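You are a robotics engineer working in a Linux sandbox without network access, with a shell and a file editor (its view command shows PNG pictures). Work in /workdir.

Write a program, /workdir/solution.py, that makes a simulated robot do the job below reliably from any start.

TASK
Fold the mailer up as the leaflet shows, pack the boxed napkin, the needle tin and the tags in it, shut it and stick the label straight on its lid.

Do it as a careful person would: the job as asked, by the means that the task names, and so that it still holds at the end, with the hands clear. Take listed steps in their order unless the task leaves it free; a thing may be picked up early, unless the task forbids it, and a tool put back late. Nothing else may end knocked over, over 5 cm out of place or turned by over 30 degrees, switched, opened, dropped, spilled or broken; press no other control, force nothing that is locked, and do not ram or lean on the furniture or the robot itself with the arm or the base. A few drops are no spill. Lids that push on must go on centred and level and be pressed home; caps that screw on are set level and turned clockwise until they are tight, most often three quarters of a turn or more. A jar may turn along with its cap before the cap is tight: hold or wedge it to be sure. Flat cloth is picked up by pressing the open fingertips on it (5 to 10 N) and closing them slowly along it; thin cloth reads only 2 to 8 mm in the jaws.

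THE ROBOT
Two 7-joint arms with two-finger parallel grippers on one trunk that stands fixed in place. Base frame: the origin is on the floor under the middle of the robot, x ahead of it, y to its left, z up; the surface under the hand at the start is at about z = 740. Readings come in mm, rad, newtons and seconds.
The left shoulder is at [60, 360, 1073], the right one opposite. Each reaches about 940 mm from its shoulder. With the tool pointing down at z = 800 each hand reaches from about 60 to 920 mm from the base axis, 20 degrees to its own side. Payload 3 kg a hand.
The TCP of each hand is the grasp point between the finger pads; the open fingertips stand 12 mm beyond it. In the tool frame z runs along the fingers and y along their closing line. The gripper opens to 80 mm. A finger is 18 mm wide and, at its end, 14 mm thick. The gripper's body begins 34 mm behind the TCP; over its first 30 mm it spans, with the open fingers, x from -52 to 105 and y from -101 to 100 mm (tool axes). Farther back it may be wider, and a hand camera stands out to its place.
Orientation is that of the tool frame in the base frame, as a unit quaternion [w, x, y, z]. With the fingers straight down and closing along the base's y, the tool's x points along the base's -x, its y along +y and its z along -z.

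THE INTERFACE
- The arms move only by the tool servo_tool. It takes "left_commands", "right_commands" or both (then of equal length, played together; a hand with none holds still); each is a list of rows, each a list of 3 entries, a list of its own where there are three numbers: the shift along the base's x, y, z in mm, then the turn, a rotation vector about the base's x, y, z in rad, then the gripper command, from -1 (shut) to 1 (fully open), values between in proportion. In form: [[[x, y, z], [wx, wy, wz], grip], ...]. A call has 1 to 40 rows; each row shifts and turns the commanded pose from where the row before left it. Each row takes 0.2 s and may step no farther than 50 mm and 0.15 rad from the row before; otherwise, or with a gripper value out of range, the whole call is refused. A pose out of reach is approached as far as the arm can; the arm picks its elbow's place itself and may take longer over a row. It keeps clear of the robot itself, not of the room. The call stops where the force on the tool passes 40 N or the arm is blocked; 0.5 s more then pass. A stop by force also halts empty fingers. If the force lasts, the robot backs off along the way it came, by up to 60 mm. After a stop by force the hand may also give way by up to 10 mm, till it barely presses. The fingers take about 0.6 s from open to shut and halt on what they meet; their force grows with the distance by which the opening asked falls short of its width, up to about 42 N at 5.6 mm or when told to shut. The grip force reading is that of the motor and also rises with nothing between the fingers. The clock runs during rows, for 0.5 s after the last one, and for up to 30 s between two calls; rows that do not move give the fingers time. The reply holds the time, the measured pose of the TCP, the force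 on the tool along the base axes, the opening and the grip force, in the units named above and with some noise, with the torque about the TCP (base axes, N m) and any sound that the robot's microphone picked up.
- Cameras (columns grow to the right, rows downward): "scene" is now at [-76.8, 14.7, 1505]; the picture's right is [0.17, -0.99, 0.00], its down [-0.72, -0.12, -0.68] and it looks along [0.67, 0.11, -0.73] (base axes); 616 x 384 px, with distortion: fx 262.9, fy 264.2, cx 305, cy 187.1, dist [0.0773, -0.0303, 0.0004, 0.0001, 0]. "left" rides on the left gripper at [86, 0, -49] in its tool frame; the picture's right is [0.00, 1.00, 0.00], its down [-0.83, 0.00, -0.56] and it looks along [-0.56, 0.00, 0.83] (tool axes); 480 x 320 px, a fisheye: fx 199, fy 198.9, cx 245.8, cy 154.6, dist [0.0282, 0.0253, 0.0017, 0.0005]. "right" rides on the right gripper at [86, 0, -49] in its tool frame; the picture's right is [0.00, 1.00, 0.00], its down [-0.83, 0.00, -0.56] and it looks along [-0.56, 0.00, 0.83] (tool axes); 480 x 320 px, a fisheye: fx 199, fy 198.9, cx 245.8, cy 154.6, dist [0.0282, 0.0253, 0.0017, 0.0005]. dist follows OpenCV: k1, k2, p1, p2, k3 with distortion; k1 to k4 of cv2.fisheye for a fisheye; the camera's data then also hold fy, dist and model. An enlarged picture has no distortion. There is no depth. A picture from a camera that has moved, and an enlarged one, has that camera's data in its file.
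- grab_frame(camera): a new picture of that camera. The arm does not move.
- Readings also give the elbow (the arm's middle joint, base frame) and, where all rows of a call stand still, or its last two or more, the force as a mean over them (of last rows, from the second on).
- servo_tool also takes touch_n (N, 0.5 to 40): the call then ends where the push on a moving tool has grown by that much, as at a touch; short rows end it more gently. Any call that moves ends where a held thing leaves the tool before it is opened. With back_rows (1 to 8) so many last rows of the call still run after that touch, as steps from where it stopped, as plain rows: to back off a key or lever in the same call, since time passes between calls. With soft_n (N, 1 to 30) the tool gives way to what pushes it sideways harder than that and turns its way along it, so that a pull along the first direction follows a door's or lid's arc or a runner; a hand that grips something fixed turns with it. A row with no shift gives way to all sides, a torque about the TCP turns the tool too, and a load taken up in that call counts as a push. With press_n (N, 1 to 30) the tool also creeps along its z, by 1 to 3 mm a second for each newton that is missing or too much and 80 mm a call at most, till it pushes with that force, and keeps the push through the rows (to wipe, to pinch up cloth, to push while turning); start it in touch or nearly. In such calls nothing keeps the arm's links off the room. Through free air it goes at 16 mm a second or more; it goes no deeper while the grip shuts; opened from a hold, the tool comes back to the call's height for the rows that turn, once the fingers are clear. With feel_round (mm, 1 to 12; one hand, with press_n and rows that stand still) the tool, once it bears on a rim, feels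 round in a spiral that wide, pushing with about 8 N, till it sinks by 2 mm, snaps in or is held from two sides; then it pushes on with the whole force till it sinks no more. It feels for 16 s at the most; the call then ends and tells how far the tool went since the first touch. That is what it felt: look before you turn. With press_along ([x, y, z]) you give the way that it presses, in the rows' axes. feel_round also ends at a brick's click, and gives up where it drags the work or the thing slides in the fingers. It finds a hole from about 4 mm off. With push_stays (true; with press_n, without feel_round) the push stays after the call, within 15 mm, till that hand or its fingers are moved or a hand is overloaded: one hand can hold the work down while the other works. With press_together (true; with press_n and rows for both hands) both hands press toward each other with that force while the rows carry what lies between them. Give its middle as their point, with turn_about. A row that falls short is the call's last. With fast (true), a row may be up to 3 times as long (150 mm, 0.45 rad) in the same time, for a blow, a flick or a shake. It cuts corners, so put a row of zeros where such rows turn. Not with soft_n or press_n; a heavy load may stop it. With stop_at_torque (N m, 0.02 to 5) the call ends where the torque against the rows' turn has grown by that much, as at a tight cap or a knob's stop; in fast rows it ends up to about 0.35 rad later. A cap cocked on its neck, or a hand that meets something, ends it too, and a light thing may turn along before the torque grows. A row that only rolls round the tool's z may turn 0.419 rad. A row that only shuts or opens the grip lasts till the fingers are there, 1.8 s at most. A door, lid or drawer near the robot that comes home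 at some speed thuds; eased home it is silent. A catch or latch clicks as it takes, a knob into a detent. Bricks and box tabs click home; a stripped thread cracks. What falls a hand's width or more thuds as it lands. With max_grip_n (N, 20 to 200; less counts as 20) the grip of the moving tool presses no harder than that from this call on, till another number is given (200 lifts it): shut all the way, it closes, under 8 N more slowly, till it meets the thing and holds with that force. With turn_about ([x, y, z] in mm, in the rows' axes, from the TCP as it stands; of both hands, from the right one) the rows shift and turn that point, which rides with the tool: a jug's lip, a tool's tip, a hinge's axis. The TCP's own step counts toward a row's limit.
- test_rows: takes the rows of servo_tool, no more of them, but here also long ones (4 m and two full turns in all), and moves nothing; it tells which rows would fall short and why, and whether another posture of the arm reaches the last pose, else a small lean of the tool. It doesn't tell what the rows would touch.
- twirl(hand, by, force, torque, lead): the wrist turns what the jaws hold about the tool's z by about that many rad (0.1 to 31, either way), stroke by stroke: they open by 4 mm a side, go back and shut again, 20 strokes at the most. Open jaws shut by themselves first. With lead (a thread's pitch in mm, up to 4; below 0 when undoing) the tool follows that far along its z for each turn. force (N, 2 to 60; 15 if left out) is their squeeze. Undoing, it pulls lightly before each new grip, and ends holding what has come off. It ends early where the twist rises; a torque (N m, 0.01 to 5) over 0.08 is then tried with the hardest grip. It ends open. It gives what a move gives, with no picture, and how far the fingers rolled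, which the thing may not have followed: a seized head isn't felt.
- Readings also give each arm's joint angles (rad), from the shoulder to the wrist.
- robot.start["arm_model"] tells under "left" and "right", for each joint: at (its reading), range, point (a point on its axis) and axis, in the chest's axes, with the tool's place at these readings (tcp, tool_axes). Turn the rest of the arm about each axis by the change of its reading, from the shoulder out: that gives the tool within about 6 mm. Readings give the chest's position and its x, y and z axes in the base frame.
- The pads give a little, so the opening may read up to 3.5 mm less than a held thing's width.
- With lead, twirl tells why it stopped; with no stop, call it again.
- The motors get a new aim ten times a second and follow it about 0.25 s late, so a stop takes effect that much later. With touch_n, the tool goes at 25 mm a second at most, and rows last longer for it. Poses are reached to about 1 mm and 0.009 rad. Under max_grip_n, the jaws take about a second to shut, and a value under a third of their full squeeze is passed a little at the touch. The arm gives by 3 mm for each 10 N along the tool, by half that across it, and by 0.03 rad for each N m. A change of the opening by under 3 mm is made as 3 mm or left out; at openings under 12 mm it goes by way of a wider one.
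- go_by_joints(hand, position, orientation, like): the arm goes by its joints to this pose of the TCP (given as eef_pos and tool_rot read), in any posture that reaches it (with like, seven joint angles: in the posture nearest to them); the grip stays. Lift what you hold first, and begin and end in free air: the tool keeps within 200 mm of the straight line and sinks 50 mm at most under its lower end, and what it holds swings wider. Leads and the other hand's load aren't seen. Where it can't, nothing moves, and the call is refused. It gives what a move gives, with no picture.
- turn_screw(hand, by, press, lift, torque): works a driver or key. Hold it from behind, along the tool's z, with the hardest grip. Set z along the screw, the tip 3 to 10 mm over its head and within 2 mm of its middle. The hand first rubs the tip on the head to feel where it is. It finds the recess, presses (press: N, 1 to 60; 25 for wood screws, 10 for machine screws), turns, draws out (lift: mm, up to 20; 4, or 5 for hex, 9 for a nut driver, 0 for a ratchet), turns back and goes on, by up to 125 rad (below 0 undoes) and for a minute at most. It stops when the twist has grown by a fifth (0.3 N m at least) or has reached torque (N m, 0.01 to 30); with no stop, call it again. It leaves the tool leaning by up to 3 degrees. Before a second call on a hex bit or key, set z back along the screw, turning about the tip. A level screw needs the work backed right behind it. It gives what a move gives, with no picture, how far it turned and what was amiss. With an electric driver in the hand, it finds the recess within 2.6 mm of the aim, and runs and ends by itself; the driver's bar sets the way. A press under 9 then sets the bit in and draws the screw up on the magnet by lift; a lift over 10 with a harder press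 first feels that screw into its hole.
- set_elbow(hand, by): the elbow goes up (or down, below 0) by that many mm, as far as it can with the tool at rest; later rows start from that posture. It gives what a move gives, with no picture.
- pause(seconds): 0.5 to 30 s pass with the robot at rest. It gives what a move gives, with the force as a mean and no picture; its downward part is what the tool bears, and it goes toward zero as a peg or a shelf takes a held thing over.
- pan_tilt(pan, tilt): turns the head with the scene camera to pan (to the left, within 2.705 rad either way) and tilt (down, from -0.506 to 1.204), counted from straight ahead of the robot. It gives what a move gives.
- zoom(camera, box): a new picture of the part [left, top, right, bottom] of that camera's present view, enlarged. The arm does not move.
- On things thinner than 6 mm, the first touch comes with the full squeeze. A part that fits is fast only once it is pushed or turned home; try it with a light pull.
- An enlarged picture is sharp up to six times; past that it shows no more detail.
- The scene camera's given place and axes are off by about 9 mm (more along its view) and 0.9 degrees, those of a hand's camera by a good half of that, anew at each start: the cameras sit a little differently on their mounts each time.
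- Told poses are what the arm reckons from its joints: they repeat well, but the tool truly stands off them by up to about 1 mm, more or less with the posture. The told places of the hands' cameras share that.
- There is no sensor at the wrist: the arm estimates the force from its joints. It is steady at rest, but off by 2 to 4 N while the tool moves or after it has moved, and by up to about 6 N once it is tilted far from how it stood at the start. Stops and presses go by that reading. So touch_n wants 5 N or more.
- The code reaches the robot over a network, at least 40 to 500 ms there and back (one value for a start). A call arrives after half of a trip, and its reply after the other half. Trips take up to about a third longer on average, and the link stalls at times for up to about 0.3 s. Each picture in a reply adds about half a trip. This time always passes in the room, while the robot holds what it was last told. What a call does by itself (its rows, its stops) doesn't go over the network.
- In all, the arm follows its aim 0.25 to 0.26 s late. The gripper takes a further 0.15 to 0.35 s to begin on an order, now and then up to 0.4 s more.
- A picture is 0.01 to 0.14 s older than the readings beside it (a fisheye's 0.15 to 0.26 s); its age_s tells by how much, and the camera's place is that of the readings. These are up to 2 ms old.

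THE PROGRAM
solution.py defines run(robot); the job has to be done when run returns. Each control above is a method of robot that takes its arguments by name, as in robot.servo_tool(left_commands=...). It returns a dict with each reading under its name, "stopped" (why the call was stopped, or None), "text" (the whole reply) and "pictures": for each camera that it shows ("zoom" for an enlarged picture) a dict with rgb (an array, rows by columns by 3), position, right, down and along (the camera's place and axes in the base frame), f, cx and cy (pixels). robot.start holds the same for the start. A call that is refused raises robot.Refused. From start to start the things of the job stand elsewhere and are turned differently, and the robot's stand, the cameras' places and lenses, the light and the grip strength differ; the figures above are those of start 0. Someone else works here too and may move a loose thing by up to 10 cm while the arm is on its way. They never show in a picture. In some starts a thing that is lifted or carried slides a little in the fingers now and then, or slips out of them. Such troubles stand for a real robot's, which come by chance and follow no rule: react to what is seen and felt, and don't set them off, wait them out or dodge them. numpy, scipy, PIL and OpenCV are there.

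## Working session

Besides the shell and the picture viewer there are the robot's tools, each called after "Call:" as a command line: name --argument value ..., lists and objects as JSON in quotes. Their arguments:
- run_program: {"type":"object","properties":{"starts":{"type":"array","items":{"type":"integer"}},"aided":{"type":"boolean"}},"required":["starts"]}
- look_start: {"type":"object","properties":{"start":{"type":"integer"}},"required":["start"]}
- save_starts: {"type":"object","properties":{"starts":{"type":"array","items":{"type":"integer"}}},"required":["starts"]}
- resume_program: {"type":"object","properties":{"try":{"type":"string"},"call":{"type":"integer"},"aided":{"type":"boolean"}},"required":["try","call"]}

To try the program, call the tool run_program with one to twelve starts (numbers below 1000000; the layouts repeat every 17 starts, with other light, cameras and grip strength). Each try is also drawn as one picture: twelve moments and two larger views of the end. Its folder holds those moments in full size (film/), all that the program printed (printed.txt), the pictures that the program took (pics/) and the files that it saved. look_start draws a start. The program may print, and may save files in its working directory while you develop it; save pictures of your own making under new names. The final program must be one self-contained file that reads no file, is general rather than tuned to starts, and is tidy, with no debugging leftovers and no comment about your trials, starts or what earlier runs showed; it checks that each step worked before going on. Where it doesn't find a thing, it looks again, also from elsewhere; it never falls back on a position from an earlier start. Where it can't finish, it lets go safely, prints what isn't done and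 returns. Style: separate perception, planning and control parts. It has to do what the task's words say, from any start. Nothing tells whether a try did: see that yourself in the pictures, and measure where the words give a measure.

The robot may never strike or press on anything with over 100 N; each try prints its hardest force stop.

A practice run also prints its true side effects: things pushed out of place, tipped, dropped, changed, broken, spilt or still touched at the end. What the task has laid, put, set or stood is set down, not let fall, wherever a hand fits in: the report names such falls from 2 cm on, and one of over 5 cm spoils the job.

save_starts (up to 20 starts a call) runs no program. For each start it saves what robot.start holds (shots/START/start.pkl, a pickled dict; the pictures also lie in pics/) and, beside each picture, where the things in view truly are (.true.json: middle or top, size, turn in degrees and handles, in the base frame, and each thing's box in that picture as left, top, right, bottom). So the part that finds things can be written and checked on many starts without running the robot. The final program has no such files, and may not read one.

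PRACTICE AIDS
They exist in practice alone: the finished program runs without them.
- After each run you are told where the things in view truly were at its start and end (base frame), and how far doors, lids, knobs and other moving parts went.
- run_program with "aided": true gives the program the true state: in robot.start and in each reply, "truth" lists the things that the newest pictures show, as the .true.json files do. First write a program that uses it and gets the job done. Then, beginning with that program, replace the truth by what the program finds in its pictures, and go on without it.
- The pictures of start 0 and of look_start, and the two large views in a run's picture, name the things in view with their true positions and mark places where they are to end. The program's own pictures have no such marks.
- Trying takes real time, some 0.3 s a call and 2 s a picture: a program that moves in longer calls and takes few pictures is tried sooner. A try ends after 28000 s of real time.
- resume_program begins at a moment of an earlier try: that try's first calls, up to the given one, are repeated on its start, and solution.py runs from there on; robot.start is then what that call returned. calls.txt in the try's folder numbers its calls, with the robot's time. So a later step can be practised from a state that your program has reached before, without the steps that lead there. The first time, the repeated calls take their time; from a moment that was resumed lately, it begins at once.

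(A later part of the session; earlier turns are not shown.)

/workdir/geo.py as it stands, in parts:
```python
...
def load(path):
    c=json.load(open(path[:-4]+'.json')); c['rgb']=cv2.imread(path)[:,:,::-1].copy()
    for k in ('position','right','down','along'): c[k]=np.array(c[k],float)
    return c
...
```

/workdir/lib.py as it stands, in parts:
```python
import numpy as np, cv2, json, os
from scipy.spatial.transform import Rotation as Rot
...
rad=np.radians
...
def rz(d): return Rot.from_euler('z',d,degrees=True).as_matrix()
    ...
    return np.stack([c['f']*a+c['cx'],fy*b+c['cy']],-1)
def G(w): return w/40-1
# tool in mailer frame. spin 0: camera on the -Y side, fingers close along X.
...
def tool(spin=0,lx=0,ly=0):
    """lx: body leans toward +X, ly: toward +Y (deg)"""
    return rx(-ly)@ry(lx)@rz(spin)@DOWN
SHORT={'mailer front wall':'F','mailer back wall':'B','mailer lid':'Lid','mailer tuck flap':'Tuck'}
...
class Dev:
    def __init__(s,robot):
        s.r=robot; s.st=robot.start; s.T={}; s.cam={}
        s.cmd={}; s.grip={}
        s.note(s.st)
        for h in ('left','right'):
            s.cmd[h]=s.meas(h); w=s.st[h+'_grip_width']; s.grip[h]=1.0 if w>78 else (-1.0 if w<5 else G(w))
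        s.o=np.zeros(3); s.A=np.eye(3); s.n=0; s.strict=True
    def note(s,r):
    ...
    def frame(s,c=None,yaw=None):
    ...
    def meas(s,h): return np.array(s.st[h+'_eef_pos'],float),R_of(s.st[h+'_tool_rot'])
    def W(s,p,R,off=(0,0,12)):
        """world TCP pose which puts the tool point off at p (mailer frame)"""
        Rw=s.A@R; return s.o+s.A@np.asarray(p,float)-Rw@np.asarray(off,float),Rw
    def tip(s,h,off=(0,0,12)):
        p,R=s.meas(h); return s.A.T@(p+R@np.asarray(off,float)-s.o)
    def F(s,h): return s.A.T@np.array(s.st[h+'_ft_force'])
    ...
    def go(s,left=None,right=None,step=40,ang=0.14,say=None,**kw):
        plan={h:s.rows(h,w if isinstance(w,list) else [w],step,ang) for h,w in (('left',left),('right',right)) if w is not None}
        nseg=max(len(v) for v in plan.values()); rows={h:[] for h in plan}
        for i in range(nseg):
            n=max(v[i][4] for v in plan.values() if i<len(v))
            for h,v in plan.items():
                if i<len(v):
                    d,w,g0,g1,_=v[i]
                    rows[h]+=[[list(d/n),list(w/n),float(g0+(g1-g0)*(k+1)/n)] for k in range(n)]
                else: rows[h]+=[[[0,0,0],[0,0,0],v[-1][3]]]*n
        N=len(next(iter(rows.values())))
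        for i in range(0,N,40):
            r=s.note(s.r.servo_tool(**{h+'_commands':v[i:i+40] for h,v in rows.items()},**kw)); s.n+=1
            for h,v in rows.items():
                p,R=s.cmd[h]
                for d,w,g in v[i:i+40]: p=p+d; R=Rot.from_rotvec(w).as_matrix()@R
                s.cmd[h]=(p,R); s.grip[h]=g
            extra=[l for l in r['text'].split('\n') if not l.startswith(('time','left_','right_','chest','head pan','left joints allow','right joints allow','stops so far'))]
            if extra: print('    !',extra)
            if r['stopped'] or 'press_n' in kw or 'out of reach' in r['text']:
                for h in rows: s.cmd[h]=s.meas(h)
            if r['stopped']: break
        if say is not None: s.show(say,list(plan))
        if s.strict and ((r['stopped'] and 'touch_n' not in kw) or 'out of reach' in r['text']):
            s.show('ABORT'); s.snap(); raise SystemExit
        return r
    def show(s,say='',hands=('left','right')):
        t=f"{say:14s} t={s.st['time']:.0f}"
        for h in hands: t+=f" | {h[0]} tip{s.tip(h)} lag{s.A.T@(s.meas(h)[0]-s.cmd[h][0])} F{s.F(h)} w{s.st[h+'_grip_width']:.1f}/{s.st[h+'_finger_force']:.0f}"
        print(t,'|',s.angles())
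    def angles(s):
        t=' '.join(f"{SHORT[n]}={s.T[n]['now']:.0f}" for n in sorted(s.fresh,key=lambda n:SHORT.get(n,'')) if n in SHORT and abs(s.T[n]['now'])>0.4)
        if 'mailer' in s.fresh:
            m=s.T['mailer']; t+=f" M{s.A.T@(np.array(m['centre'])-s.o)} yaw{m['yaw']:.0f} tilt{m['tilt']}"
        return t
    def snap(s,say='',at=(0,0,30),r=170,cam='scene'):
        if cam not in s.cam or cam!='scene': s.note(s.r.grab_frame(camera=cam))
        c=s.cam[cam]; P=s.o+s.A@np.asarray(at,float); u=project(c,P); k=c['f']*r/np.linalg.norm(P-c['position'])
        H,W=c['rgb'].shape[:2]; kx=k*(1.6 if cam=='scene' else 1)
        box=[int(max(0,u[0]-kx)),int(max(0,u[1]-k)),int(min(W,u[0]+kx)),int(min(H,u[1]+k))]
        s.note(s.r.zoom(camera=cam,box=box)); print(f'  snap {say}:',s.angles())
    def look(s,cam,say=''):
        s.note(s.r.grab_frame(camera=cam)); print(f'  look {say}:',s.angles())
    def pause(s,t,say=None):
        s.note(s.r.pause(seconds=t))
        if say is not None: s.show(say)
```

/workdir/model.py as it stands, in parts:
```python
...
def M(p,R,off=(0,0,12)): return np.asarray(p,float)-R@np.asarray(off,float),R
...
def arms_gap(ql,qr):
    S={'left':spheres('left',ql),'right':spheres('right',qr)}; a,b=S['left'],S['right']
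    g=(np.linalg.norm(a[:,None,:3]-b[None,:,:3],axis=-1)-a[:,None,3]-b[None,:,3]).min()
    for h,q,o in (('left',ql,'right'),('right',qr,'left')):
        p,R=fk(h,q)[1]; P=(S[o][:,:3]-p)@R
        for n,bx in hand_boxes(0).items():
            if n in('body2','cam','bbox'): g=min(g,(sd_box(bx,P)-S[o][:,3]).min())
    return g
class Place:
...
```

Call:
run_program --starts '[13]' --aided true

```text
start 13: the program ran to its end; ended at 10 s after 5 calls; force stops 1, the hardest at 40 N; side effects: mailer is still touched; picture: runs/034_start13/film.png
truly, at the start (base frame, mm): mailer middle [556.0, 215.0, 741.0], turned -70.0 degrees; boxed napkin middle [547.0, -271.0, 754.0], turned -108.0 degrees; mailer inside top [559.0, 216.0, 743.0], turned -70.0 degrees; needle tin middle [488.0, -198.0, 754.0], turned -115.0 degrees; tags middle [455.0, -288.0, 754.0], turned -106.0 degrees; label middle [636.0, -304.0, 821.0], turned -110.0 degrees; label feeder middle [679.0, -319.0, 783.0], turned -110.0 degrees; mailer back wall middle [635.0, 243.0, 741.0], turned to -0.0 degrees (shut 90.0, open 0.0); order board middle [589.0, -286.0, 743.0], turned -110.0 degrees; mailer right outer wall middle [596.0, 101.0, 741.0], turned to -0.0 degrees (shut 90.0, open 0.0); mailer front wall middle [477.0, 186.0, 741.0], turned to 0.0 degrees (shut 90.0, open 0.0); mailer right back ear middle [669.0, 141.0, 741.0], turned to 0.0 degrees (shut 90.0, open 0.0); mailer right front ear middle [514.0, 86.0, 741.0], turned to -0.0 degrees (shut 90.0, open 0.0); mailer right wall top middle [608.0, 67.0, 741.0], turned to -0.0 degrees (shut 90.0, open 0.0); mailer right inner wall middle [620.0, 34.0, 741.0], turned to -0.0 degrees (shut 90.0, open 0.0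); mailer left outer wall middle [515.0, 329.0, 741.0], turned to -0.0 degrees (shut 90.0, open 0.0)
truly, at the end (base frame, mm): mailer middle [558.0, 215.0, 742.0], turned -70.0 degrees; boxed napkin middle [547.0, -271.0, 754.0], turned -108.0 degrees; mailer inside top [562.0, 216.0, 743.0], turned -70.0 degrees; needle tin middle [488.0, -198.0, 754.0], turned -115.0 degrees; tags middle [455.0, -288.0, 754.0], turned -106.0 degrees; label middle [636.0, -304.0, 821.0], turned -110.0 degrees; mailer front wall middle [479.0, 187.0, 742.0], turned to 0.1 degrees (shut 90.0, open 0.0); mailer left front ear middle [444.0, 289.0, 742.0], turned to 0.0 degrees (shut 90.0, open 0.0); mailer left outer wall middle [517.0, 329.0, 742.0], turned to 0.0 degrees (shut 90.0, open 0.0); mailer right front ear middle [516.0, 86.0, 742.0], turned to 0.0 degrees (shut 90.0, open 0.0); mailer left wall top middle [505.0, 363.0, 742.0], turned to -0.0 degrees (shut 90.0, open 0.0); mailer back wall middle [637.0, 243.0, 742.0], turned to -0.0 degrees (shut 90.0, open 0.0); mailer right outer wall middle [598.0, 101.0, 742.0], turned to 0.0 degrees (shut 90.0, open 0.0); mailer left back ear middle [600.0, 344.0, 742.0], turned to 0.0 degrees (shut 90.0, open 0.0); mailer left inner wall middle [494.0, 396.0, 742.0], turned to -0.0 degrees (shut 90.0, open 0.0); mailer right wall top middle [610.0, 67.0, 742.0], turned to -0.0 degrees (shut 90.0, open 0.0)
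truly, parts that move: mailer back wall turns from 90 (shut) to 0 (open) degrees: -0 at the start, -0 to -0 on the way, -0 at the end; mailer right outer wall turns from 90 (shut) to 0 (open) degrees: -0 at the start, -0 to -0 on the way, 0 at the end; mailer front wall turns from 90 (shut) to 0 (open) degrees: 0 at the start, 0 to 0.1 on the way, 0.1 at the end; mailer right back ear turns from 90 (shut) to 0 (open) degrees: 0 at the start, 0 to 0 on the way, 0 at the end; mailer right front ear turns from 90 (shut) to 0 (open) degrees: -0 at the start, -0 to -0 on the way, 0 at the end; mailer right wall top turns from 90 (shut) to 0 (open) degrees: -0 at the start, -0 to -0 on the way, -0 at the end; mailer right inner wall turns from 90 (shut) to 0 (open) degrees: -0 at the start, -0 to -0 on the way, -0 at the end; mailer left outer wall turns from 90 (shut) to 0 (open) degrees: -0 at the start, -0 to -0 on the way, 0 at the end
press in [-34.   3.] out [-116.3    1.1] F [-3.4 18.3] tq 0.61 w 75.3 0.1  M[0.7 0.2 1. ] yaw-70 tilt0
    ! ['stopped in row 2 (left hand): the force on the tool passed its limit at 40 N (the readings are from after the stop); the commanded pose is now the measured one']
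ABORT          t=9 | l tip[-29.4 -78.1   2.2] lag[0. 0. 0.] F[ 0.5 -0.9  0.4] w72.2/0 | r tip[ 513.3 -217.8  283.3] lag[-0.1  0.3  0.1] F[-0.2  0.7  0. ] w80.0/0 |  M[0.1 1.5 1. ] yaw-70 tilt0
  snap :  M[0.5 2.4 2. ] yaw-70 tilt0
```

```bash
cd /workdir && cat > solution.py <<'EOF'
import sys; sys.path.insert(0,'/workdir')
from lib import *
def run(robot):
    try: go(Dev(robot))
    except SystemExit: pass
def jaw_lift(d,name,c,out,L,dz,spin,h='left'):
    """c crease point, out: azimuth of the flap's outward direction (deg)"""
    Q=rz(out+90); c=np.array([*c,0.]); sg=1 if spin<0 else -1
    def P(phi,w,gap=0,dz=dz):
        z=L*np.sin(rad(phi))+1.2; th=np.degrees(np.arcsin((z-3)/(w+14)))+0.11*-dz
        return d.W(c+Q@[0,-L*np.cos(rad(phi))-gap,z+dz],Q@tool(spin,0,th),(0,-sg*w/2,12))+(G(w),)
    w=min(79,L+24)
    d.go(**{h:[P(0,w,2,80),P(0,w,2,10)]})
    d.go(**{h:[P(0,w,2)]*2},step=2); t=f'{name} P{d.F(h)[2]:.0f}:'
    d.strict=False
    for phi,dw,gap in ((0,3,-.5),(0,3,-1),(6,0,-1),(6,3,-1),(13,0,-1),(13,3,-1),(22,0,-1),(22,3,-1),(32,0,-1),(32,3,-1),(42,0,-1),(42,3,-1)):
        w-=dw; r=d.go(**{h:[P(phi,w,gap)]*3},ang=0.03)
        a=[d.T[n]['now'] for n in d.fresh if SHORT.get(n)==name]
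        t+=f" [{phi} w{d.st[h+'_grip_width']:.0f} N{d.st[h+'_finger_force']:.0f} P{d.F(h)[2]:.0f} a{a[0] if a else -99:.0f}]"
        if r['stopped']: t+=' STOP'; break
    print(t,d.angles())
    p,R=d.cmd[h]; d.go(**{h:[(p+[0,0,8],R),(p+[0,0,8],R,1),(p+[0,0,90],R,1)]}); d.strict=True
def go(d):
    d.frame()
    jaw_lift(d,'lW',(-77,175),180,56,-4,-90); d.look('left'); d.frame()
    jaw_lift(d,'Tuck',(0,216.4),90,59.6,-5,90); d.look('left'); d.frame()
    jaw_lift(d,'F',(-30,-51.5),-90,65,-6,-90); d.look('left')
EOF
```

```text
(no output)
```

Call:
run_program --starts '[13]' --aided true

```text
start 13: the program ran to its end; ended at 79 s after 40 calls; force stops 1, the hardest at 40 N; side effects: none; picture: runs/035_start13/film.png
truly, at the start (base frame, mm): mailer middle [556.0, 215.0, 741.0], turned -70.0 degrees; boxed napkin middle [547.0, -271.0, 754.0], turned -108.0 degrees; mailer inside top [559.0, 216.0, 743.0], turned -70.0 degrees; needle tin middle [488.0, -198.0, 754.0], turned -115.0 degrees; tags middle [455.0, -288.0, 754.0], turned -106.0 degrees; label middle [636.0, -304.0, 821.0], turned -110.0 degrees; label feeder middle [679.0, -319.0, 783.0], turned -110.0 degrees; mailer back wall middle [635.0, 243.0, 741.0], turned to -0.0 degrees (shut 90.0, open 0.0); order board middle [589.0, -286.0, 743.0], turned -110.0 degrees; mailer right outer wall middle [596.0, 101.0, 741.0], turned to -0.0 degrees (shut 90.0, open 0.0); mailer front wall middle [477.0, 186.0, 741.0], turned to 0.0 degrees (shut 90.0, open 0.0); mailer right back ear middle [669.0, 141.0, 741.0], turned to 0.0 degrees (shut 90.0, open 0.0); mailer right front ear middle [514.0, 86.0, 741.0], turned to -0.0 degrees (shut 90.0, open 0.0); mailer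 right wall top middle [608.0, 67.0, 741.0], turned to -0.0 degrees (shut 90.0, open 0.0); mailer right inner wall middle [620.0, 34.0, 741.0], turned to -0.0 degrees (shut 90.0, open 0.0); mailer left outer wall middle [515.0, 329.0, 741.0], turned to -0.0 degrees (shut 90.0, open 0.0)
truly, at the end (base frame, mm): mailer middle [568.0, 220.0, 741.0], turned -70.0 degrees; boxed napkin middle [547.0, -271.0, 754.0], turned -108.0 degrees; mailer inside top [571.0, 221.0, 743.0], turned -70.0 degrees; needle tin middle [488.0, -198.0, 754.0], turned -115.0 degrees; tags middle [455.0, -288.0, 754.0], turned -106.0 degrees; label middle [636.0, -304.0, 821.0], turned -110.0 degrees; mailer front wall middle [489.0, 192.0, 742.0], turned to 0.4 degrees (shut 90.0, open 0.0); mailer left front ear middle [453.0, 293.0, 742.0], turned to 0.2 degrees (shut 90.0, open 0.0); mailer left outer wall middle [527.0, 334.0, 742.0], turned to 0.0 degrees (shut 90.0, open 0.0); mailer right front ear middle [526.0, 91.0, 742.0], turned to -0.0 degrees (shut 90.0, open 0.0); mailer left wall top middle [514.0, 367.0, 742.0], turned to 0.0 degrees (shut 90.0, open 0.0); mailer back wall middle [647.0, 248.0, 742.0], turned to 0.0 degrees (shut 90.0, open 0.0); mailer right outer wall middle [609.0, 106.0, 742.0], turned to 0.0 degrees (shut 90.0, open 0.0); mailer left inner wall middle [503.0, 400.0, 742.0], turned to 0.0 degrees (shut 90.0, open 0.0); mailer left back ear middle [609.0, 349.0, 742.0], turned to 0.2 degrees (shut 90.0, open 0.0); mailer right wall top middle [621.0, 72.0, 742.0], turned to -0.0 degrees (shut 90.0, open 0.0)
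truly, parts that move: mailer back wall turns from 90 (shut) to 0 (open) degrees: -0 at the start, -0 to -0 on the way, 0 at the end; mailer right outer wall turns from 90 (shut) to 0 (open) degrees: -0 at the start, -0 to 0.1 on the way, 0 at the end; mailer front wall turns from 90 (shut) to 0 (open) degrees: 0 at the start, 0 to 5.1 on the way, 0.4 at the end; mailer right back ear turns from 90 (shut) to 0 (open) degrees: 0 at the start, 0 to 0 on the way, 0 at the end; mailer right front ear turns from 90 (shut) to 0 (open) degrees: -0 at the start, -0 to -0 on the way, -0 at the end; mailer right wall top turns from 90 (shut) to 0 (open) degrees: -0 at the start, -0 to -0 on the way, -0 at the end; mailer right inner wall turns from 90 (shut) to 0 (open) degrees: -0 at the start, -0 to -0 on the way, -0 at the end; mailer left outer wall turns from 90 (shut) to 0 (open) degrees: -0 at the start, -0 to -0 on the way, 0 at the end
lW P9: [0 w77 N3 P9 a0] [0 w74 N4 P9 a0] [6 w74 N3 P6 a6] [6 w70 N0 P7 a1] [13 w69 N0 P6 a1] [13 w67 N1 P7 a1] [22 w66 N0 P6 a1] [22 w63 N0 P6 a1] [32 w62 N0 P8 a1] [32 w60 N0 P6 a1] [42 w61 N0 P8 a1] [42 w58 N0 P6 a1] lW=1 M[-2.4  0.3  2. ] yaw-70 tilt0
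  look : lW=1 M[-1.1  0.9  2. ] yaw-70 tilt0
Tuck P12: [0 w76 N2 P11 a0] [0 w74 N5 P11 a0] [6 w74 N5 P7 a6] [6 w71 N2 P9 a5] [13 w70 N0 P9 a1] [13 w68 N2 P9 a1] [22 w67 N0 P7 a1] [22 w64 N1 P7 a1] [32 w64 N0 P6 a1] [32 w60 N0 P8 a1] [42 w59 N0 P7 a1] [42 w57 N0 P9 a1] Tuck=1 lW=1 M[-0.1  8.5  2. ] yaw-70 tilt0
  look : Tuck=1 lW=1 M[-0.5  4.4  2. ] yaw-70 tilt0
    ! ['stopped in row 2 (left hand): the force on the tool passed its limit at 40 N (the readings are from after the stop); the commanded pose is now the measured one']
F P16: [0 w77 N4 P19 a0] [0 w77 N12 P19 a0] [6 w76 N12 P15 a5] [6 w69 N0 P-0 a0] STOP  M[0.6 7.9 1. ] yaw-70 tilt0
  look :  M[0.6 7.9 1. ] yaw-70 tilt0
```

```bash
cd /workdir && cat > solution.py <<'EOF'
import sys; sys.path.insert(0,'/workdir')
from lib import *
def run(robot):
    try: go(Dev(robot))
    except SystemExit: pass
def jaw_lift(d,name,c,out,L,dz,spin,sq,h='left'):
    Q=rz(out+90); c=np.array([*c,0.]); sg=1 if spin<0 else -1; w=L+5
    def P(th,dz,dy=0,g=w,piv=14): return d.W(c+Q@[0,-L+w+piv+dy,3+dz],Q@tool(spin,0,th),(0,sg*(w/2+piv),12))+(G(g),)
    def st(s):
        a=[d.T[n]['now'] for n in d.fresh if SHORT.get(n)==name]
        return f" [{s} w{d.st[h+'_grip_width']:.1f} N{d.st[h+'_finger_force']:.0f} P{d.F(h)[2]:.0f} a{a[0] if a else -99:.0f}]"
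    d.go(**{h:[P(-3,80,-4),P(-3,10,-4)]})
    d.go(**{h:[P(-3,2.4,-4)]*2+[P(-3,2.4,1.5)]},step=2); t=name+st('touch')
    th0=-1.8+0.2*-dz
    d.go(**{h:[P(th0,dz,1.5)]*2},step=2); t+=st('load')
    d.strict=False
    r=d.go(**{h:[P(th0,dz,1.5,w-sq)]*4}); t+=st('sq')
    for th in (14,30):
        if r['stopped']: t+=' STOP'; break
        r=d.go(**{h:[P(th,dz-1.5,1.5,w-sq)]},ang=0.06); t+=st(th)
    p,R=d.cmd[h]; d.go(**{h:[(p+[0,0,10],R),(p+[0,0,10],R,1),(p+[0,0,90],R,1)]}); d.strict=True
    d.look('left'); print(t); d.frame()
    return max([abs(d.T[n]['now']) for n in d.fresh if SHORT.get(n)==name]+[0])
def go(d):
    d.frame()
    for dz,sq in ((-7,4),(-6,3.2),(-8,5)):
        if jaw_lift(d,'F',(-30,-51.5),-90,65,dz,-90,sq)>8: break
    jaw_lift(d,'lW',(-77,175),180,56,-6,-90,3.5)
    jaw_lift(d,'Tuck',(0,216.4),90,59.6,-7,90,4)
EOF
```

```text
(no output)
```

Call:
run_program --starts '[13]' --aided true

```text
start 13: the program ran to its end; ended at 74 s after 38 calls; force stops 1, the hardest at 40 N; side effects: none; picture: runs/036_start13/film.png
truly, at the start (base frame, mm): mailer middle [556.0, 215.0, 741.0], turned -70.0 degrees; boxed napkin middle [547.0, -271.0, 754.0], turned -108.0 degrees; mailer inside top [559.0, 216.0, 743.0], turned -70.0 degrees; needle tin middle [488.0, -198.0, 754.0], turned -115.0 degrees; tags middle [455.0, -288.0, 754.0], turned -106.0 degrees; label middle [636.0, -304.0, 821.0], turned -110.0 degrees; label feeder middle [679.0, -319.0, 783.0], turned -110.0 degrees; mailer back wall middle [635.0, 243.0, 741.0], turned to -0.0 degrees (shut 90.0, open 0.0); order board middle [589.0, -286.0, 743.0], turned -110.0 degrees; mailer right outer wall middle [596.0, 101.0, 741.0], turned to -0.0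 degrees (shut 90.0, open 0.0); mailer front wall middle [477.0, 186.0, 741.0], turned to 0.0 degrees (shut 90.0, open 0.0); mailer right back ear middle [669.0, 141.0, 741.0], turned to 0.0 degrees (shut 90.0, open 0.0); mailer right front ear middle [514.0, 86.0, 741.0], turned to -0.0 degrees (shut 90.0, open 0.0); mailer right wall top middle [608.0, 67.0, 741.0], turned to -0.0 degrees (shut 90.0, open 0.0); mailer right inner wall middle [620.0, 34.0, 741.0], turned to -0.0 degrees (shut 90.0, open 0.0); mailer left outer wall middle [515.0, 329.0, 741.0], turned to -0.0 degrees (shut 90.0, open 0.0)
truly, at the end (base frame, mm): mailer middle [560.0, 212.0, 742.0], turned -71.0 degrees; boxed napkin middle [547.0, -271.0, 754.0], turned -108.0 degrees; mailer inside top [564.0, 213.0, 743.0], turned -71.0 degrees; needle tin middle [488.0, -198.0, 754.0], turned -115.0 degrees; tags middle [455.0, -288.0, 754.0], turned -106.0 degrees; label middle [636.0, -304.0, 821.0], turned -110.0 degrees; mailer tuck flap middle [792.0, 291.0, 742.0], turned to 1.3 degrees (shut 90.0, open 0.0); mailer lid middle [718.0, 266.0, 742.0], turned to 0.0 degrees (shut 90.0, open 0.0); mailer left lid wing middle [685.0, 361.0, 742.0], turned to 0.3 degrees (shut 90.0, open 0.0); mailer right lid wing middle [750.0, 170.0, 742.0], turned to 0.1 degrees (shut 90.0, open 0.0); mailer back wall middle [640.0, 239.0, 742.0], turned to -0.0 degrees (shut 90.0, open 0.0); mailer left back ear middle [603.0, 340.0, 742.0], turned to 0.2 degrees (shut 90.0, open 0.0); mailer right back ear middle [673.0, 137.0, 742.0], turned to 0.1 degrees (shut 90.0, open 0.0); mailer leaflet middle [951.0, 75.0, 873.0], turned -97.0 degrees; mailer left outer wall middle [521.0, 326.0, 742.0], turned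 to 0.0 degrees (shut 90.0, open 0.0); mailer right outer wall middle [599.0, 97.0, 742.0], turned to 0.1 degrees (shut 90.0, open 0.0)
truly, parts that move: mailer back wall turns from 90 (shut) to 0 (open) degrees: -0 at the start, -0.1 to -0 on the way, -0 at the end; mailer right outer wall turns from 90 (shut) to 0 (open) degrees: -0 at the start, -0 to 0.4 on the way, 0.1 at the end; mailer front wall turns from 90 (shut) to 0 (open) degrees: 0 at the start, 0 to 19.4 on the way, 5.5 at the end; mailer right back ear turns from 90 (shut) to 0 (open) degrees: 0 at the start, 0 to 0.1 on the way, 0.1 at the end; mailer right front ear turns from 90 (shut) to 0 (open) degrees: -0 at the start, -0 to -0 on the way, 0 at the end; mailer right wall top turns from 90 (shut) to 0 (open) degrees: -0 at the start, -0.1 to -0 on the way, -0.1 at the end; mailer right inner wall turns from 90 (shut) to 0 (open) degrees: -0 at the start, -0 to -0 on the way, -0 at the end; mailer left outer wall turns from 90 (shut) to 0 (open) degrees: -0 at the start, -0 to 0.5 on the way, 0 at the end
  look : F=5 M[0.5 2.4 1. ] yaw-70 tilt0
F [touch w69.8 N0 P-1 a-0] [load w69.8 N0 P15 a0] [sq w69.4 N10 P14 a0] [14 w68.2 N6 P13 a16] [30 w65.1 N0 P13 a5]
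  look : F=5 M[0.5 1.5 2. ] yaw-71 tilt0
F [touch w69.8 N0 P-1 a4] [load w69.8 N0 P11 a5] [sq w69.4 N8 P12 a6] [14 w67.5 N2 P10 a19] [30 w65.9 N0 P12 a5]
    ! ['stopped in row 1 (left hand): the force on the tool passed its limit at 40 N (the readings are from after the stop); the commanded pose is now the measured one']
  look : F=6 lO=0 M[-1.   3.1  2. ] yaw-70 tilt0
F [touch w69.8 N0 P1 a5] [load w69.4 N0 P19 a5] [sq w69.0 N0 P5 a6] STOP
  look :  M[ 2.7 -0.3  2. ] yaw-71 tilt0
lW [touch w60.8 N0 P1 a-0] [load w60.8 N0 P11 a0] [sq w60.1 N8 P11 a0] [14 w57.3 N0 P8 a0] [30 w56.9 N0 P9 a0]
  look : Tuck=1 M[ 0.5 -4.7  2. ] yaw-71 tilt0
Tuck [touch w64.0 N0 P-1 a0] [load w64.4 N0 P8 a0] [sq w61.2 N4 P8 a0] [14 w60.1 N0 P8 a1] [30 w59.3 N0 P8 a1]
```

```bash
cd /workdir
cat > place1.py <<'EOF'
from model import *
import sys
up=lambda ps,h=120:(ps[0]+[0,0,h],ps[1])
def seq():
    S=[]
    def two(n,l,r): S.append((n,l,r))
    HW=M([-30,170,3],tool(-90,-28,0))
    two('rW lift',HW,M([142,175,0],tool(90))); two('rW end',HW,M([45,175,8],tool(90,25,0)))
    PW=M([45,175,8],tool(90,25,0))
    two('lW lift',M([-142,175,0],tool(-90)),PW); two('lW end',M([-45,175,8],tool(-90,-25,0)),PW)
    HF=M([0,35,3],tool(-180,0,28))
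    two('F lift',HF,M([0,-125,0],tool(0))); two('F mid',HF,M([0,-62,50],tool(0,0,-20))); two('F end',HF,M([0,-15,8],tool(0,0,-28)))
    PF=M([0,-25,10],tool(0,0,-28))
    two('T lift',M([0,285,0],tool(-180)),PF); two('tent',M([0,180,0],tool(-180)),PF); two('ridge',M([0,60,60],tool(-180,0,25)),PF); two('Z',M([0,20,15],tool(-180,0,25)),PF)
    return S
for x,y,yaw in [(480,200,-30),(480,200,-45),(480,200,-60),(560,200,-30),(560,200,-45),(560,200,-60),(560,200,-75),(560,120,-45)]:
    p=Place(x,y,yaw); t=f'{x},{y},{yaw}: '
    for n,l,r in seq():
        e=[]
        for h,ps in (('left',l),('right',r)):
            if h=='left' and n in('F lift',): p.go(h,up(M([0,35,3],tool(-135))))
            p.go(h,up(ps)); e.append(p.go(h,ps))
        t+=f"{n}:{arms_gap(p.q['left'],p.q['right']):.0f}"+''.join(f'!{h}{v:.0f}' for h,v in zip('lr',e) if v>2)+'  '
    print(t)
EOF
python3 place1.py
```

```text
480,200,-30: rW lift:59!r167  rW end:22!r110  lW lift:61!r91  lW end:33!r106  F lift:-4!l87  F mid:-12!l87  F end:-72!l87  T lift:133  tent:103  ridge:86  Z:38  
480,200,-45: rW lift:67!r114  rW end:34!r93  lW lift:72!r73  lW end:50!r70  F lift:96  F mid:53  F end:40  T lift:148  tent:103  ridge:86  Z:38  
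480,200,-60: rW lift:84!r31  rW end:54!r38  lW lift:83!r39  lW end:62!r39  F lift:96  F mid:53  F end:40  T lift:142  tent:103  ridge:86  Z:38  
560,200,-30: rW lift:79!r209  rW end:24!r171  lW lift:14!l2!r150  lW end:26!r150  F lift:-18!l110  F mid:-19!l110  F end:-62!l110  T lift:108!l33  tent:103  ridge:86  Z:38  
560,200,-45: rW lift:116!r183  rW end:53!r148  lW lift:87!r149  lW end:54!r149  F lift:96  F mid:53  F end:40  T lift:149  tent:103  ridge:86  Z:38  
560,200,-60: rW lift:113!r147  rW end:50!r129  lW lift:91!r131  lW end:52!r131  F lift:96  F mid:53  F end:40  T lift:147  tent:103  ridge:86  Z:38  
560,200,-75: rW lift:105!r70  rW end:48!r83  lW lift:89!r80  lW end:56!r82  F lift:96  F mid:53  F end:40  T lift:76  tent:103  ridge:86  Z:38  
560,120,-45: rW lift:105!r164  rW end:24!r102  lW lift:75!r106  lW end:35!r97  F lift:96  F mid:53  F end:40  T lift:122  tent:103  ridge:86  Z:38  
```

```bash
cd /workdir
mkdir -p state && python3 - <<'EOF'
s=open('lib.py').read()
s=s.replace("s.o=np.zeros(3); s.A=np.eye(3); s.n=0; s.strict=True","""s.o=np.zeros(3); s.A=np.eye(3); s.n=0; s.strict=True; s.stage=None
        if s.st['time']>0 and os.path.exists(s.key()): s.cmd,s.grip,s.o,s.A,s.T,s.stage=pickle.load(open(s.key(),'rb'))
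    def key(s): return '/workdir/state/%.0f_%.0f_%.0f.pkl'%(s.st['time'],*[np.sum(s.st[h+'_eef_pos'])/3 for h in ('left','right')])
    def mark(s,name):
        s.pause(0.5); s.stage=name; pickle.dump((s.cmd,s.grip,s.o,s.A,s.T,name),open(s.key(),'wb')); print('== mark',name,'t=%.1f'%s.st['time'],s.angles())""")
s=s.replace("import numpy as np, cv2, json, os","import numpy as np, cv2, json, os, pickle")
s=s.replace("""t+=f" | {h[0]} tip{s.tip(h)} lag{s.A.T@(s.meas(h)[0]-s.cmd[h][0])} F{s.F(h)} w{s.st[h+'_grip_width']:.1f}/{s.st[h+'_finger_force']:.0f}\"""",
"""t+=f" | {h[0]} lag{I(s.A.T@(s.meas(h)[0]-s.cmd[h][0]))} F{I(s.F(h))} w{s.st[h+'_grip_width']:.0f}\"""")
s=s.replace("""t+=f" M{s.A.T@(np.array(m['centre'])-s.o)} yaw{m['yaw']:.0f} tilt{m['tilt']}\"""","""t+=f" M{I(s.A.T@(np.array(m['centre'])-s.o))} y{m['yaw']:.0f} t{m['tilt']}\"""")
s=s.replace("abs(s.T[n]['now'])>0.4","abs(s.T[n]['now'])>1.4").replace("{say:14s}","{say:8s}")
s=s.replace("def G(w)","def I(v): return '('+','.join('%d'%round(x) for x in v)+')'\ndef G(w)")
s=s.replace("""        if say is not None: s.show(say,list(plan))
""","""        if say is not None: s.show(say,list(plan))
        if s.strict and max(np.linalg.norm(s.meas(h)[0]-s.cmd[h][0]) for h in plan)>16: s.show('BLOCKED'); s.snap(); raise SystemExit
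""")
open('lib.py','w').write(s)
EOF
cat > ops.py <<'EOF'
from lib import *
sin=lambda a:np.sin(rad(a)); cos=lambda a:np.cos(rad(a))
def up(ps,h): return (ps[0]+[0,0,h],)+tuple(ps[1:])
def lift(d,h,dz,g=None): p,R=d.cmd[h]; return (p+[0,0,dz],R,g)
def hold_pose(d,p,spin,lx=0,ly=0,w=40):
    """fingertips' lowest edge at p"""
    R=tool(spin,lx,ly); return d.W(p,R,(8.7*np.sign(-R[2,0]) if abs(R[2,0])>0.02 else 0,0,12))+(G(w),)
def handle(d):
    Y=22; H=hold_pose(d,[55,Y,3],90,25,0,50); w=36
    def P(X,z,w=w): return d.W([X,Y,z],tool(0,-4,0),(0,w/2,12))+(G(w),)
    d.go(right=[up(H,130),up(H,12)],left=[P(-231,130),P(-231,12)])
    d.go(right=up(H,-6.5),left=P(-231,0.3),step=2,say='down')
    d.go(left=P(-219.5,0.3),step=2,say='push')
    L=66
    def arc(a): return P(-157.5-L*cos(a)+np.interp(a,[0,45,80],[4,4,0]),0.3+L*sin(a)-np.interp(a,[42,80],[0,24]))
    d.go(left=[arc(a) for a in range(4,41,4)],step=4,say='40')
    d.go(left=[arc(a) for a in range(44,85,4)],step=4,say='84')
    R=tool(0); d.go(left=[d.W([-161,Y,40],R)+(-1,)],step=4); d.go(left=[d.cmd['left']]*3,say='pinch')
    d.go(right=[lift(d,'right',15),lift(d,'right',140)],step=15,say='free')
def carry(d,h,x,y,yaw):
    p,R=d.cmd[h]; p=d.A.T@(p-d.o); R=d.A.T@R; o=d.o[:2].copy(); y0=np.degrees(np.arctan2(d.A[1,0],d.A[0,0])); wp=[]
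    for t in np.linspace(0,1,8)[1:]:
        d.frame(o+(np.array([x,y])-o)*t,y0+(yaw-y0)*t); wp.append(d.W(p,R,(0,0,0)))
    d.go(**{h:wp},step=15,ang=0.06,say='carried')
    d.go(**{h:[lift(d,h,0,G(50))]*2+[lift(d,h,130)]},say='let go')
def run_stages(robot,stages,stop=None):
    d=Dev(robot); names=[n for n,_ in stages]
    if d.stage is None: d.frame()
    try:
        for n,f in stages[names.index(d.stage)+1 if d.stage else 0:]:
            f(d); d.mark(n)
            if n==stop: break
        d.snap()
    except SystemExit: pass
EOF
cat > solution.py <<'EOF'
import sys; sys.path.insert(0,'/workdir')
from ops import *
def run(robot):
    run_stages(robot,[('handle',handle),('carry',lambda d:carry(d,'left',500,210,-90))])
EOF
```

```text
(no output)
```

Call:
run_program --starts '[13]' --aided true

```text
start 13: the program ran to its end; ended at 32 s after 13 calls; force stops 0; side effects: none; picture: runs/037_start13/film.png
truly, at the start (base frame, mm): mailer middle [556.0, 215.0, 741.0], turned -70.0 degrees; boxed napkin middle [547.0, -271.0, 754.0], turned -108.0 degrees; mailer inside top [559.0, 216.0, 743.0], turned -70.0 degrees; needle tin middle [488.0, -198.0, 754.0], turned -115.0 degrees; tags middle [455.0, -288.0, 754.0], turned -106.0 degrees; label middle [636.0, -304.0, 821.0], turned -110.0 degrees; label feeder middle [679.0, -319.0, 783.0], turned -110.0 degrees; mailer back wall middle [635.0, 243.0, 741.0], turned to -0.0 degrees (shut 90.0, open 0.0); order board middle [589.0, -286.0, 743.0], turned -110.0 degrees; mailer right outer wall middle [596.0, 101.0, 741.0], turned to -0.0 degrees (shut 90.0, open 0.0); mailer front wall middle [477.0, 186.0, 741.0], turned to 0.0 degrees (shut 90.0, open 0.0); mailer right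 back ear middle [669.0, 141.0, 741.0], turned to 0.0 degrees (shut 90.0, open 0.0); mailer right front ear middle [514.0, 86.0, 741.0], turned to -0.0 degrees (shut 90.0, open 0.0); mailer right wall top middle [608.0, 67.0, 741.0], turned to -0.0 degrees (shut 90.0, open 0.0); mailer right inner wall middle [620.0, 34.0, 741.0], turned to -0.0 degrees (shut 90.0, open 0.0); mailer left outer wall middle [515.0, 329.0, 741.0], turned to -0.0 degrees (shut 90.0, open 0.0)
truly, at the end (base frame, mm): mailer middle [557.0, 213.0, 742.0], turned -70.0 degrees; boxed napkin middle [547.0, -271.0, 754.0], turned -108.0 degrees; mailer inside top [561.0, 214.0, 743.0], turned -70.0 degrees; needle tin middle [488.0, -198.0, 754.0], turned -115.0 degrees; tags middle [455.0, -288.0, 754.0], turned -106.0 degrees; label middle [636.0, -304.0, 821.0], turned -110.0 degrees; mailer right outer wall middle [598.0, 99.0, 742.0], turned to 0.0 degrees (shut 90.0, open 0.0); mailer back wall middle [636.0, 241.0, 741.0], turned to 0.0 degrees (shut 90.0, open 0.0); mailer right back ear middle [671.0, 139.0, 742.0], turned to 0.0 degrees (shut 90.0, open 0.0); mailer left wall top middle [504.0, 361.0, 742.0], turned to 0.2 degrees (shut 90.0, open 0.0); mailer left inner wall middle [492.0, 393.0, 744.0], turned to 4.0 degrees (shut 90.0, open 0.0); mailer right wall top middle [610.0, 65.0, 742.0], turned to -0.0 degrees (shut 90.0, open 0.0); mailer left outer wall middle [516.0, 327.0, 742.0], turned to 0.0 degrees (shut 90.0, open 0.0); mailer front wall middle [478.0, 185.0, 742.0], turned to 0.1 degrees (shut 90.0, open 0.0); mailer right front ear middle [516.0, 84.0, 742.0], turned to 0.0 degrees (shut 90.0, open 0.0); mailer left back ear middle [598.0, 342.0, 742.0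], turned to 0.0 degrees (shut 90.0, open 0.0)
truly, parts that move: mailer back wall turns from 90 (shut) to 0 (open) degrees: -0 at the start, -0 to -0 on the way, 0 at the end; mailer right outer wall turns from 90 (shut) to 0 (open) degrees: -0 at the start, -0 to -0 on the way, 0 at the end; mailer front wall turns from 90 (shut) to 0 (open) degrees: 0 at the start, 0 to 0.1 on the way, 0.1 at the end; mailer right back ear turns from 90 (shut) to 0 (open) degrees: 0 at the start, 0 to 0 on the way, 0 at the end; mailer right front ear turns from 90 (shut) to 0 (open) degrees: -0 at the start, -0 to -0 on the way, 0 at the end; mailer right wall top turns from 90 (shut) to 0 (open) degrees: -0 at the start, -0 to -0 on the way, -0 at the end; mailer right inner wall turns from 90 (shut) to 0 (open) degrees: -0 at the start, -0 to -0 on the way, -0 at the end; mailer left outer wall turns from 90 (shut) to 0 (open) degrees: -0 at the start, -0 to -0 on the way, 0 at the end
down     t=7 | l lag(1,0,1) F(0,0,1) w36 | r lag(0,0,7) F(-1,-2,11) w49 |  M(0,1,1) y-70 t0
push     t=9 | l lag(-2,0,1) F(-7,0,3) w37 |  M(1,0,1) y-70 t0
40       t=14 | l lag(1,1,0) F(-2,1,0) w36 | lI=4 M(2,1,1) y-70 t0
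84       t=18 | l lag(1,0,0) F(0,1,2) w36 | lI=4 M(2,1,1) y-70 t0
pinch    t=21 | l lag(1,0,0) F(1,-1,0) w0 | lI=4 M(2,1,1) y-70 t0
free     t=24 | r lag(0,0,0) F(-1,2,0) w49 | lI=4 M(2,1,2) y-70 t0
== mark handle t=25.1 lI=4 M(2,1,2) y-70 t0
carried  t=27 | l lag(1,1,0) F(-1,3,0) w0 | lI=4 M(-3,57,2) y-70 t0
let go   t=30 | l lag(1,0,1) F(-1,-1,0) w50 | lI=4 M(-3,57,2) y-70 t0
== mark carry t=31.2 lI=4 M(-3,57,2) y-70 t0
  snap : lI=4 M(-3,57,2) y-70 t0
```

```bash
cd /workdir && python3 - <<'EOF'
s=open('ops.py').read()
s=s.replace("tool(0,-4,0)","tool(0,1.5,0)").replace("left=P(-231,0.3)","left=P(-228,-1)").replace("P(-219.5,0.3)","P(-219,-1)")
s=s.replace("d.go(left=[arc(a) for a in range(4,41,4)],step=4,say='40')","d.go(left=[arc(a) for a in range(4,21,4)],step=8,say='20'); d.go(left=[arc(a) for a in range(24,41,4)],step=8,say='40')")
s=s.replace("0.3+L*sin(a)","-1+L*sin(a)").replace("range(44,85,4)],step=4","range(44,85,4)],step=8").replace("up(H,-6.5)","up(H,-8)")
s=s.replace("d.go(left=[d.cmd['left']]*3,say='pinch')","d.go(left=[d.cmd['left']]*3,say='pinch')\n    if d.st['left_grip_width']<0.8: raise SystemExit")
open('ops.py','w').write(s)
EOF
```

```text
(no output)
```

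Call:
run_program --starts '[13]' --aided true

```text
start 13: the program ran to its end; ended at 10 s after 4 calls; force stops 1, the hardest at 40 N; side effects: mailer is still touched; mailer left inner is still touched; picture: runs/038_start13/film.png
truly, at the start (base frame, mm): mailer middle [556.0, 215.0, 741.0], turned -70.0 degrees; boxed napkin middle [547.0, -271.0, 754.0], turned -108.0 degrees; mailer inside top [559.0, 216.0, 743.0], turned -70.0 degrees; needle tin middle [488.0, -198.0, 754.0], turned -115.0 degrees; tags middle [455.0, -288.0, 754.0], turned -106.0 degrees; label middle [636.0, -304.0, 821.0], turned -110.0 degrees; label feeder middle [679.0, -319.0, 783.0], turned -110.0 degrees; mailer back wall middle [635.0, 243.0, 741.0], turned to -0.0 degrees (shut 90.0, open 0.0); order board middle [589.0, -286.0, 743.0], turned -110.0 degrees; mailer right outer wall middle [596.0, 101.0, 741.0], turned to -0.0 degrees (shut 90.0, open 0.0); mailer front wall middle [477.0, 186.0, 741.0], turned to 0.0 degrees (shut 90.0, open 0.0); mailer right back ear middle [669.0, 141.0, 741.0], turned to 0.0 degrees (shut 90.0, open 0.0); mailer right front ear middle [514.0, 86.0, 741.0], turned to -0.0 degrees (shut 90.0, open 0.0); mailer right wall top middle [608.0, 67.0, 741.0], turned to -0.0 degrees (shut 90.0, open 0.0); mailer right inner wall middle [620.0, 34.0, 741.0], turned to -0.0 degrees (shut 90.0, open 0.0); mailer left outer wall middle [515.0, 329.0, 741.0], turned to -0.0 degrees (shut 90.0, open 0.0)
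truly, at the end (base frame, mm): mailer middle [557.0, 214.0, 741.0], turned -70.0 degrees; boxed napkin middle [547.0, -271.0, 754.0], turned -108.0 degrees; mailer inside top [560.0, 216.0, 743.0], turned -70.0 degrees; needle tin middle [488.0, -198.0, 754.0], turned -115.0 degrees; tags middle [455.0, -288.0, 754.0], turned -106.0 degrees; label middle [636.0, -304.0, 821.0], turned -110.0 degrees; mailer left inner wall middle [492.0, 395.0, 741.0], turned to 0.3 degrees (shut 90.0, open 0.0); mailer left wall top middle [504.0, 362.0, 742.0], turned to -0.3 degrees (shut 90.0, open 0.0); mailer right outer wall middle [597.0, 100.0, 742.0], turned to 0.0 degrees (shut 90.0, open 0.0); mailer back wall middle [636.0, 243.0, 741.0], turned to 0.0 degrees (shut 90.0, open 0.0); mailer right back ear middle [670.0, 141.0, 742.0], turned to 0.0 degrees (shut 90.0, open 0.0); mailer left outer wall middle [516.0, 328.0, 742.0], turned to 0.0 degrees (shut 90.0, open 0.0); mailer right wall top middle [609.0, 67.0, 742.0], turned to -0.0 degrees (shut 90.0, open 0.0); mailer left back ear middle [598.0, 343.0, 742.0], turned to 0.0 degrees (shut 90.0, open 0.0); mailer front wall middle [478.0, 186.0, 742.0], turned to 0.0 degrees (shut 90.0, open 0.0); mailer right front ear middle [515.0, 85.0, 742.0], turned to 0.0 degrees (shut 90.0, open 0.0)
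truly, parts that move: mailer back wall turns from 90 (shut) to 0 (open) degrees: -0 at the start, -0 to -0 on the way, 0 at the end; mailer right outer wall turns from 90 (shut) to 0 (open) degrees: -0 at the start, -0 to -0 on the way, 0 at the end; mailer front wall turns from 90 (shut) to 0 (open) degrees: 0 at the start, 0 to 0 on the way, 0 at the end; mailer right back ear turns from 90 (shut) to 0 (open) degrees: 0 at the start, 0 to 0 on the way, 0 at the end; mailer right front ear turns from 90 (shut) to 0 (open) degrees: -0 at the start, -0 to -0 on the way, 0 at the end; mailer right wall top turns from 90 (shut) to 0 (open) degrees: -0 at the start, -0 to -0 on the way, -0 at the end; mailer right inner wall turns from 90 (shut) to 0 (open) degrees: -0 at the start, -0 to -0 on the way, -0 at the end; mailer left outer wall turns from 90 (shut) to 0 (open) degrees: -0 at the start, -0 to -0 on the way, 0 at the end
down     t=7 | l lag(0,0,5) F(-3,-4,14) w36 | r lag(0,0,8) F(0,-4,13) w49 |  M(1,0,1) y-70 t0
    ! ['stopped in row 4 (left hand): the force on the tool passed its limit at 40 N (the readings are from after the stop); the commanded pose is now the measured one']
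push     t=9 | l lag(0,0,0) F(1,0,2) w36 |  M(1,1,1) y-70 t0
ABORT    t=9 | l lag(0,0,0) F(1,0,2) w36 | r lag(1,1,8) F(-2,1,1) w49 |  M(1,1,1) y-70 t0
  snap :  M(1,1,1) y-70 t0
```

```bash
cd /workdir && python3 - <<'EOF'
s=open('ops.py').read()
a=s.index('def handle'); b=s.index('def carry')
s=s[:a]+'''class Flap:
    """c: crease point, out: azimuth of the flap's outward direction"""
    def __init__(s,d,c,out,L,w,spin=0): s.d=d; s.c=np.array([*c,0.]); s.Q=rz(out+90); s.L=L; s.w=w; s.spin=spin
    def pose(s,y,z,lean,edge=1):
        R=tool(s.spin,0,-lean); return s.d.W(s.c+s.Q@[0,y,z],s.Q@R,(-8.7*edge*cos(s.spin),0,12))+(G(s.w),)
    def edge(s,a,push=0,deep=0,dz=0): return s.pose(-s.L*cos(a)-1.5*sin(a)+push,1.5-1.5*cos(a)+s.L*sin(a)-deep+dz,-1.5)
    def face(s,a,r,lean,dz=0):
        n=1.5+8.7*abs(sin(a+lean)); return s.pose(-r*cos(a)-n*sin(a),1.5+r*sin(a)-n*cos(a)+dz,lean,0)
    def raise_(s,h,push=4.5):
        d=s.d
        d.go(**{h:s.edge(0,push,0,-0.7)},step=2,say='push')
        d.go(**{h:[s.edge(a,push,0,-0.7) for a in range(4,41,4)]},step=8,say='40')
        d.go(**{h:[s.edge(a,push*(76-a)/36,(a-40)/2) for a in range(44,77,4)]},step=8,say='76')
    def over(s,h,end,r,lean,start=80):
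        s.d.go(**{h:[s.face(a,np.interp(a,[80,130],[s.L-18,r]),np.interp(a,[80,125],[0,lean])) for a in np.linspace(start,end,int((end-start)/7)+2)]},step=8,say=f'{end}')
def handle(d):
    H=hold_pose(d,[55,0,3],90,25,0,50); f=Flap(d,(-158,0),180,65.5,44)
    d.go(right=[up(H,130),up(H,12)],left=[f.edge(0,-8,0,130),f.edge(0,-8,0,12)])
    d.go(right=up(H,-8),left=f.edge(0,-5,0,-0.7),step=2,say='down')
    f.raise_('left'); f.over('left',125,45,0); d.pause(3)
    d.go(left=[f.face(95,47,0),f.face(60,50,0),f.edge(60,-15,0,30)],step=12,say='back')
    P=lambda z,g:d.W([-161,0,z],tool(0))+(g,)
    d.go(left=[P(90,1),P(36,1)],say='straddle'); d.go(left=[P(36+k*0.7,G(w)) for k,w in enumerate((64,48,36,24,12,0))]+[P(40,-1)]*3,say='pinch')
    if d.st['left_grip_width']<0.8: raise SystemExit
    d.go(right=[lift(d,'right',15),lift(d,'right',140)],step=15,say='free')
'''+s[b:]
open('ops.py','w').write(s)
EOF
```

```text
(no output)
```

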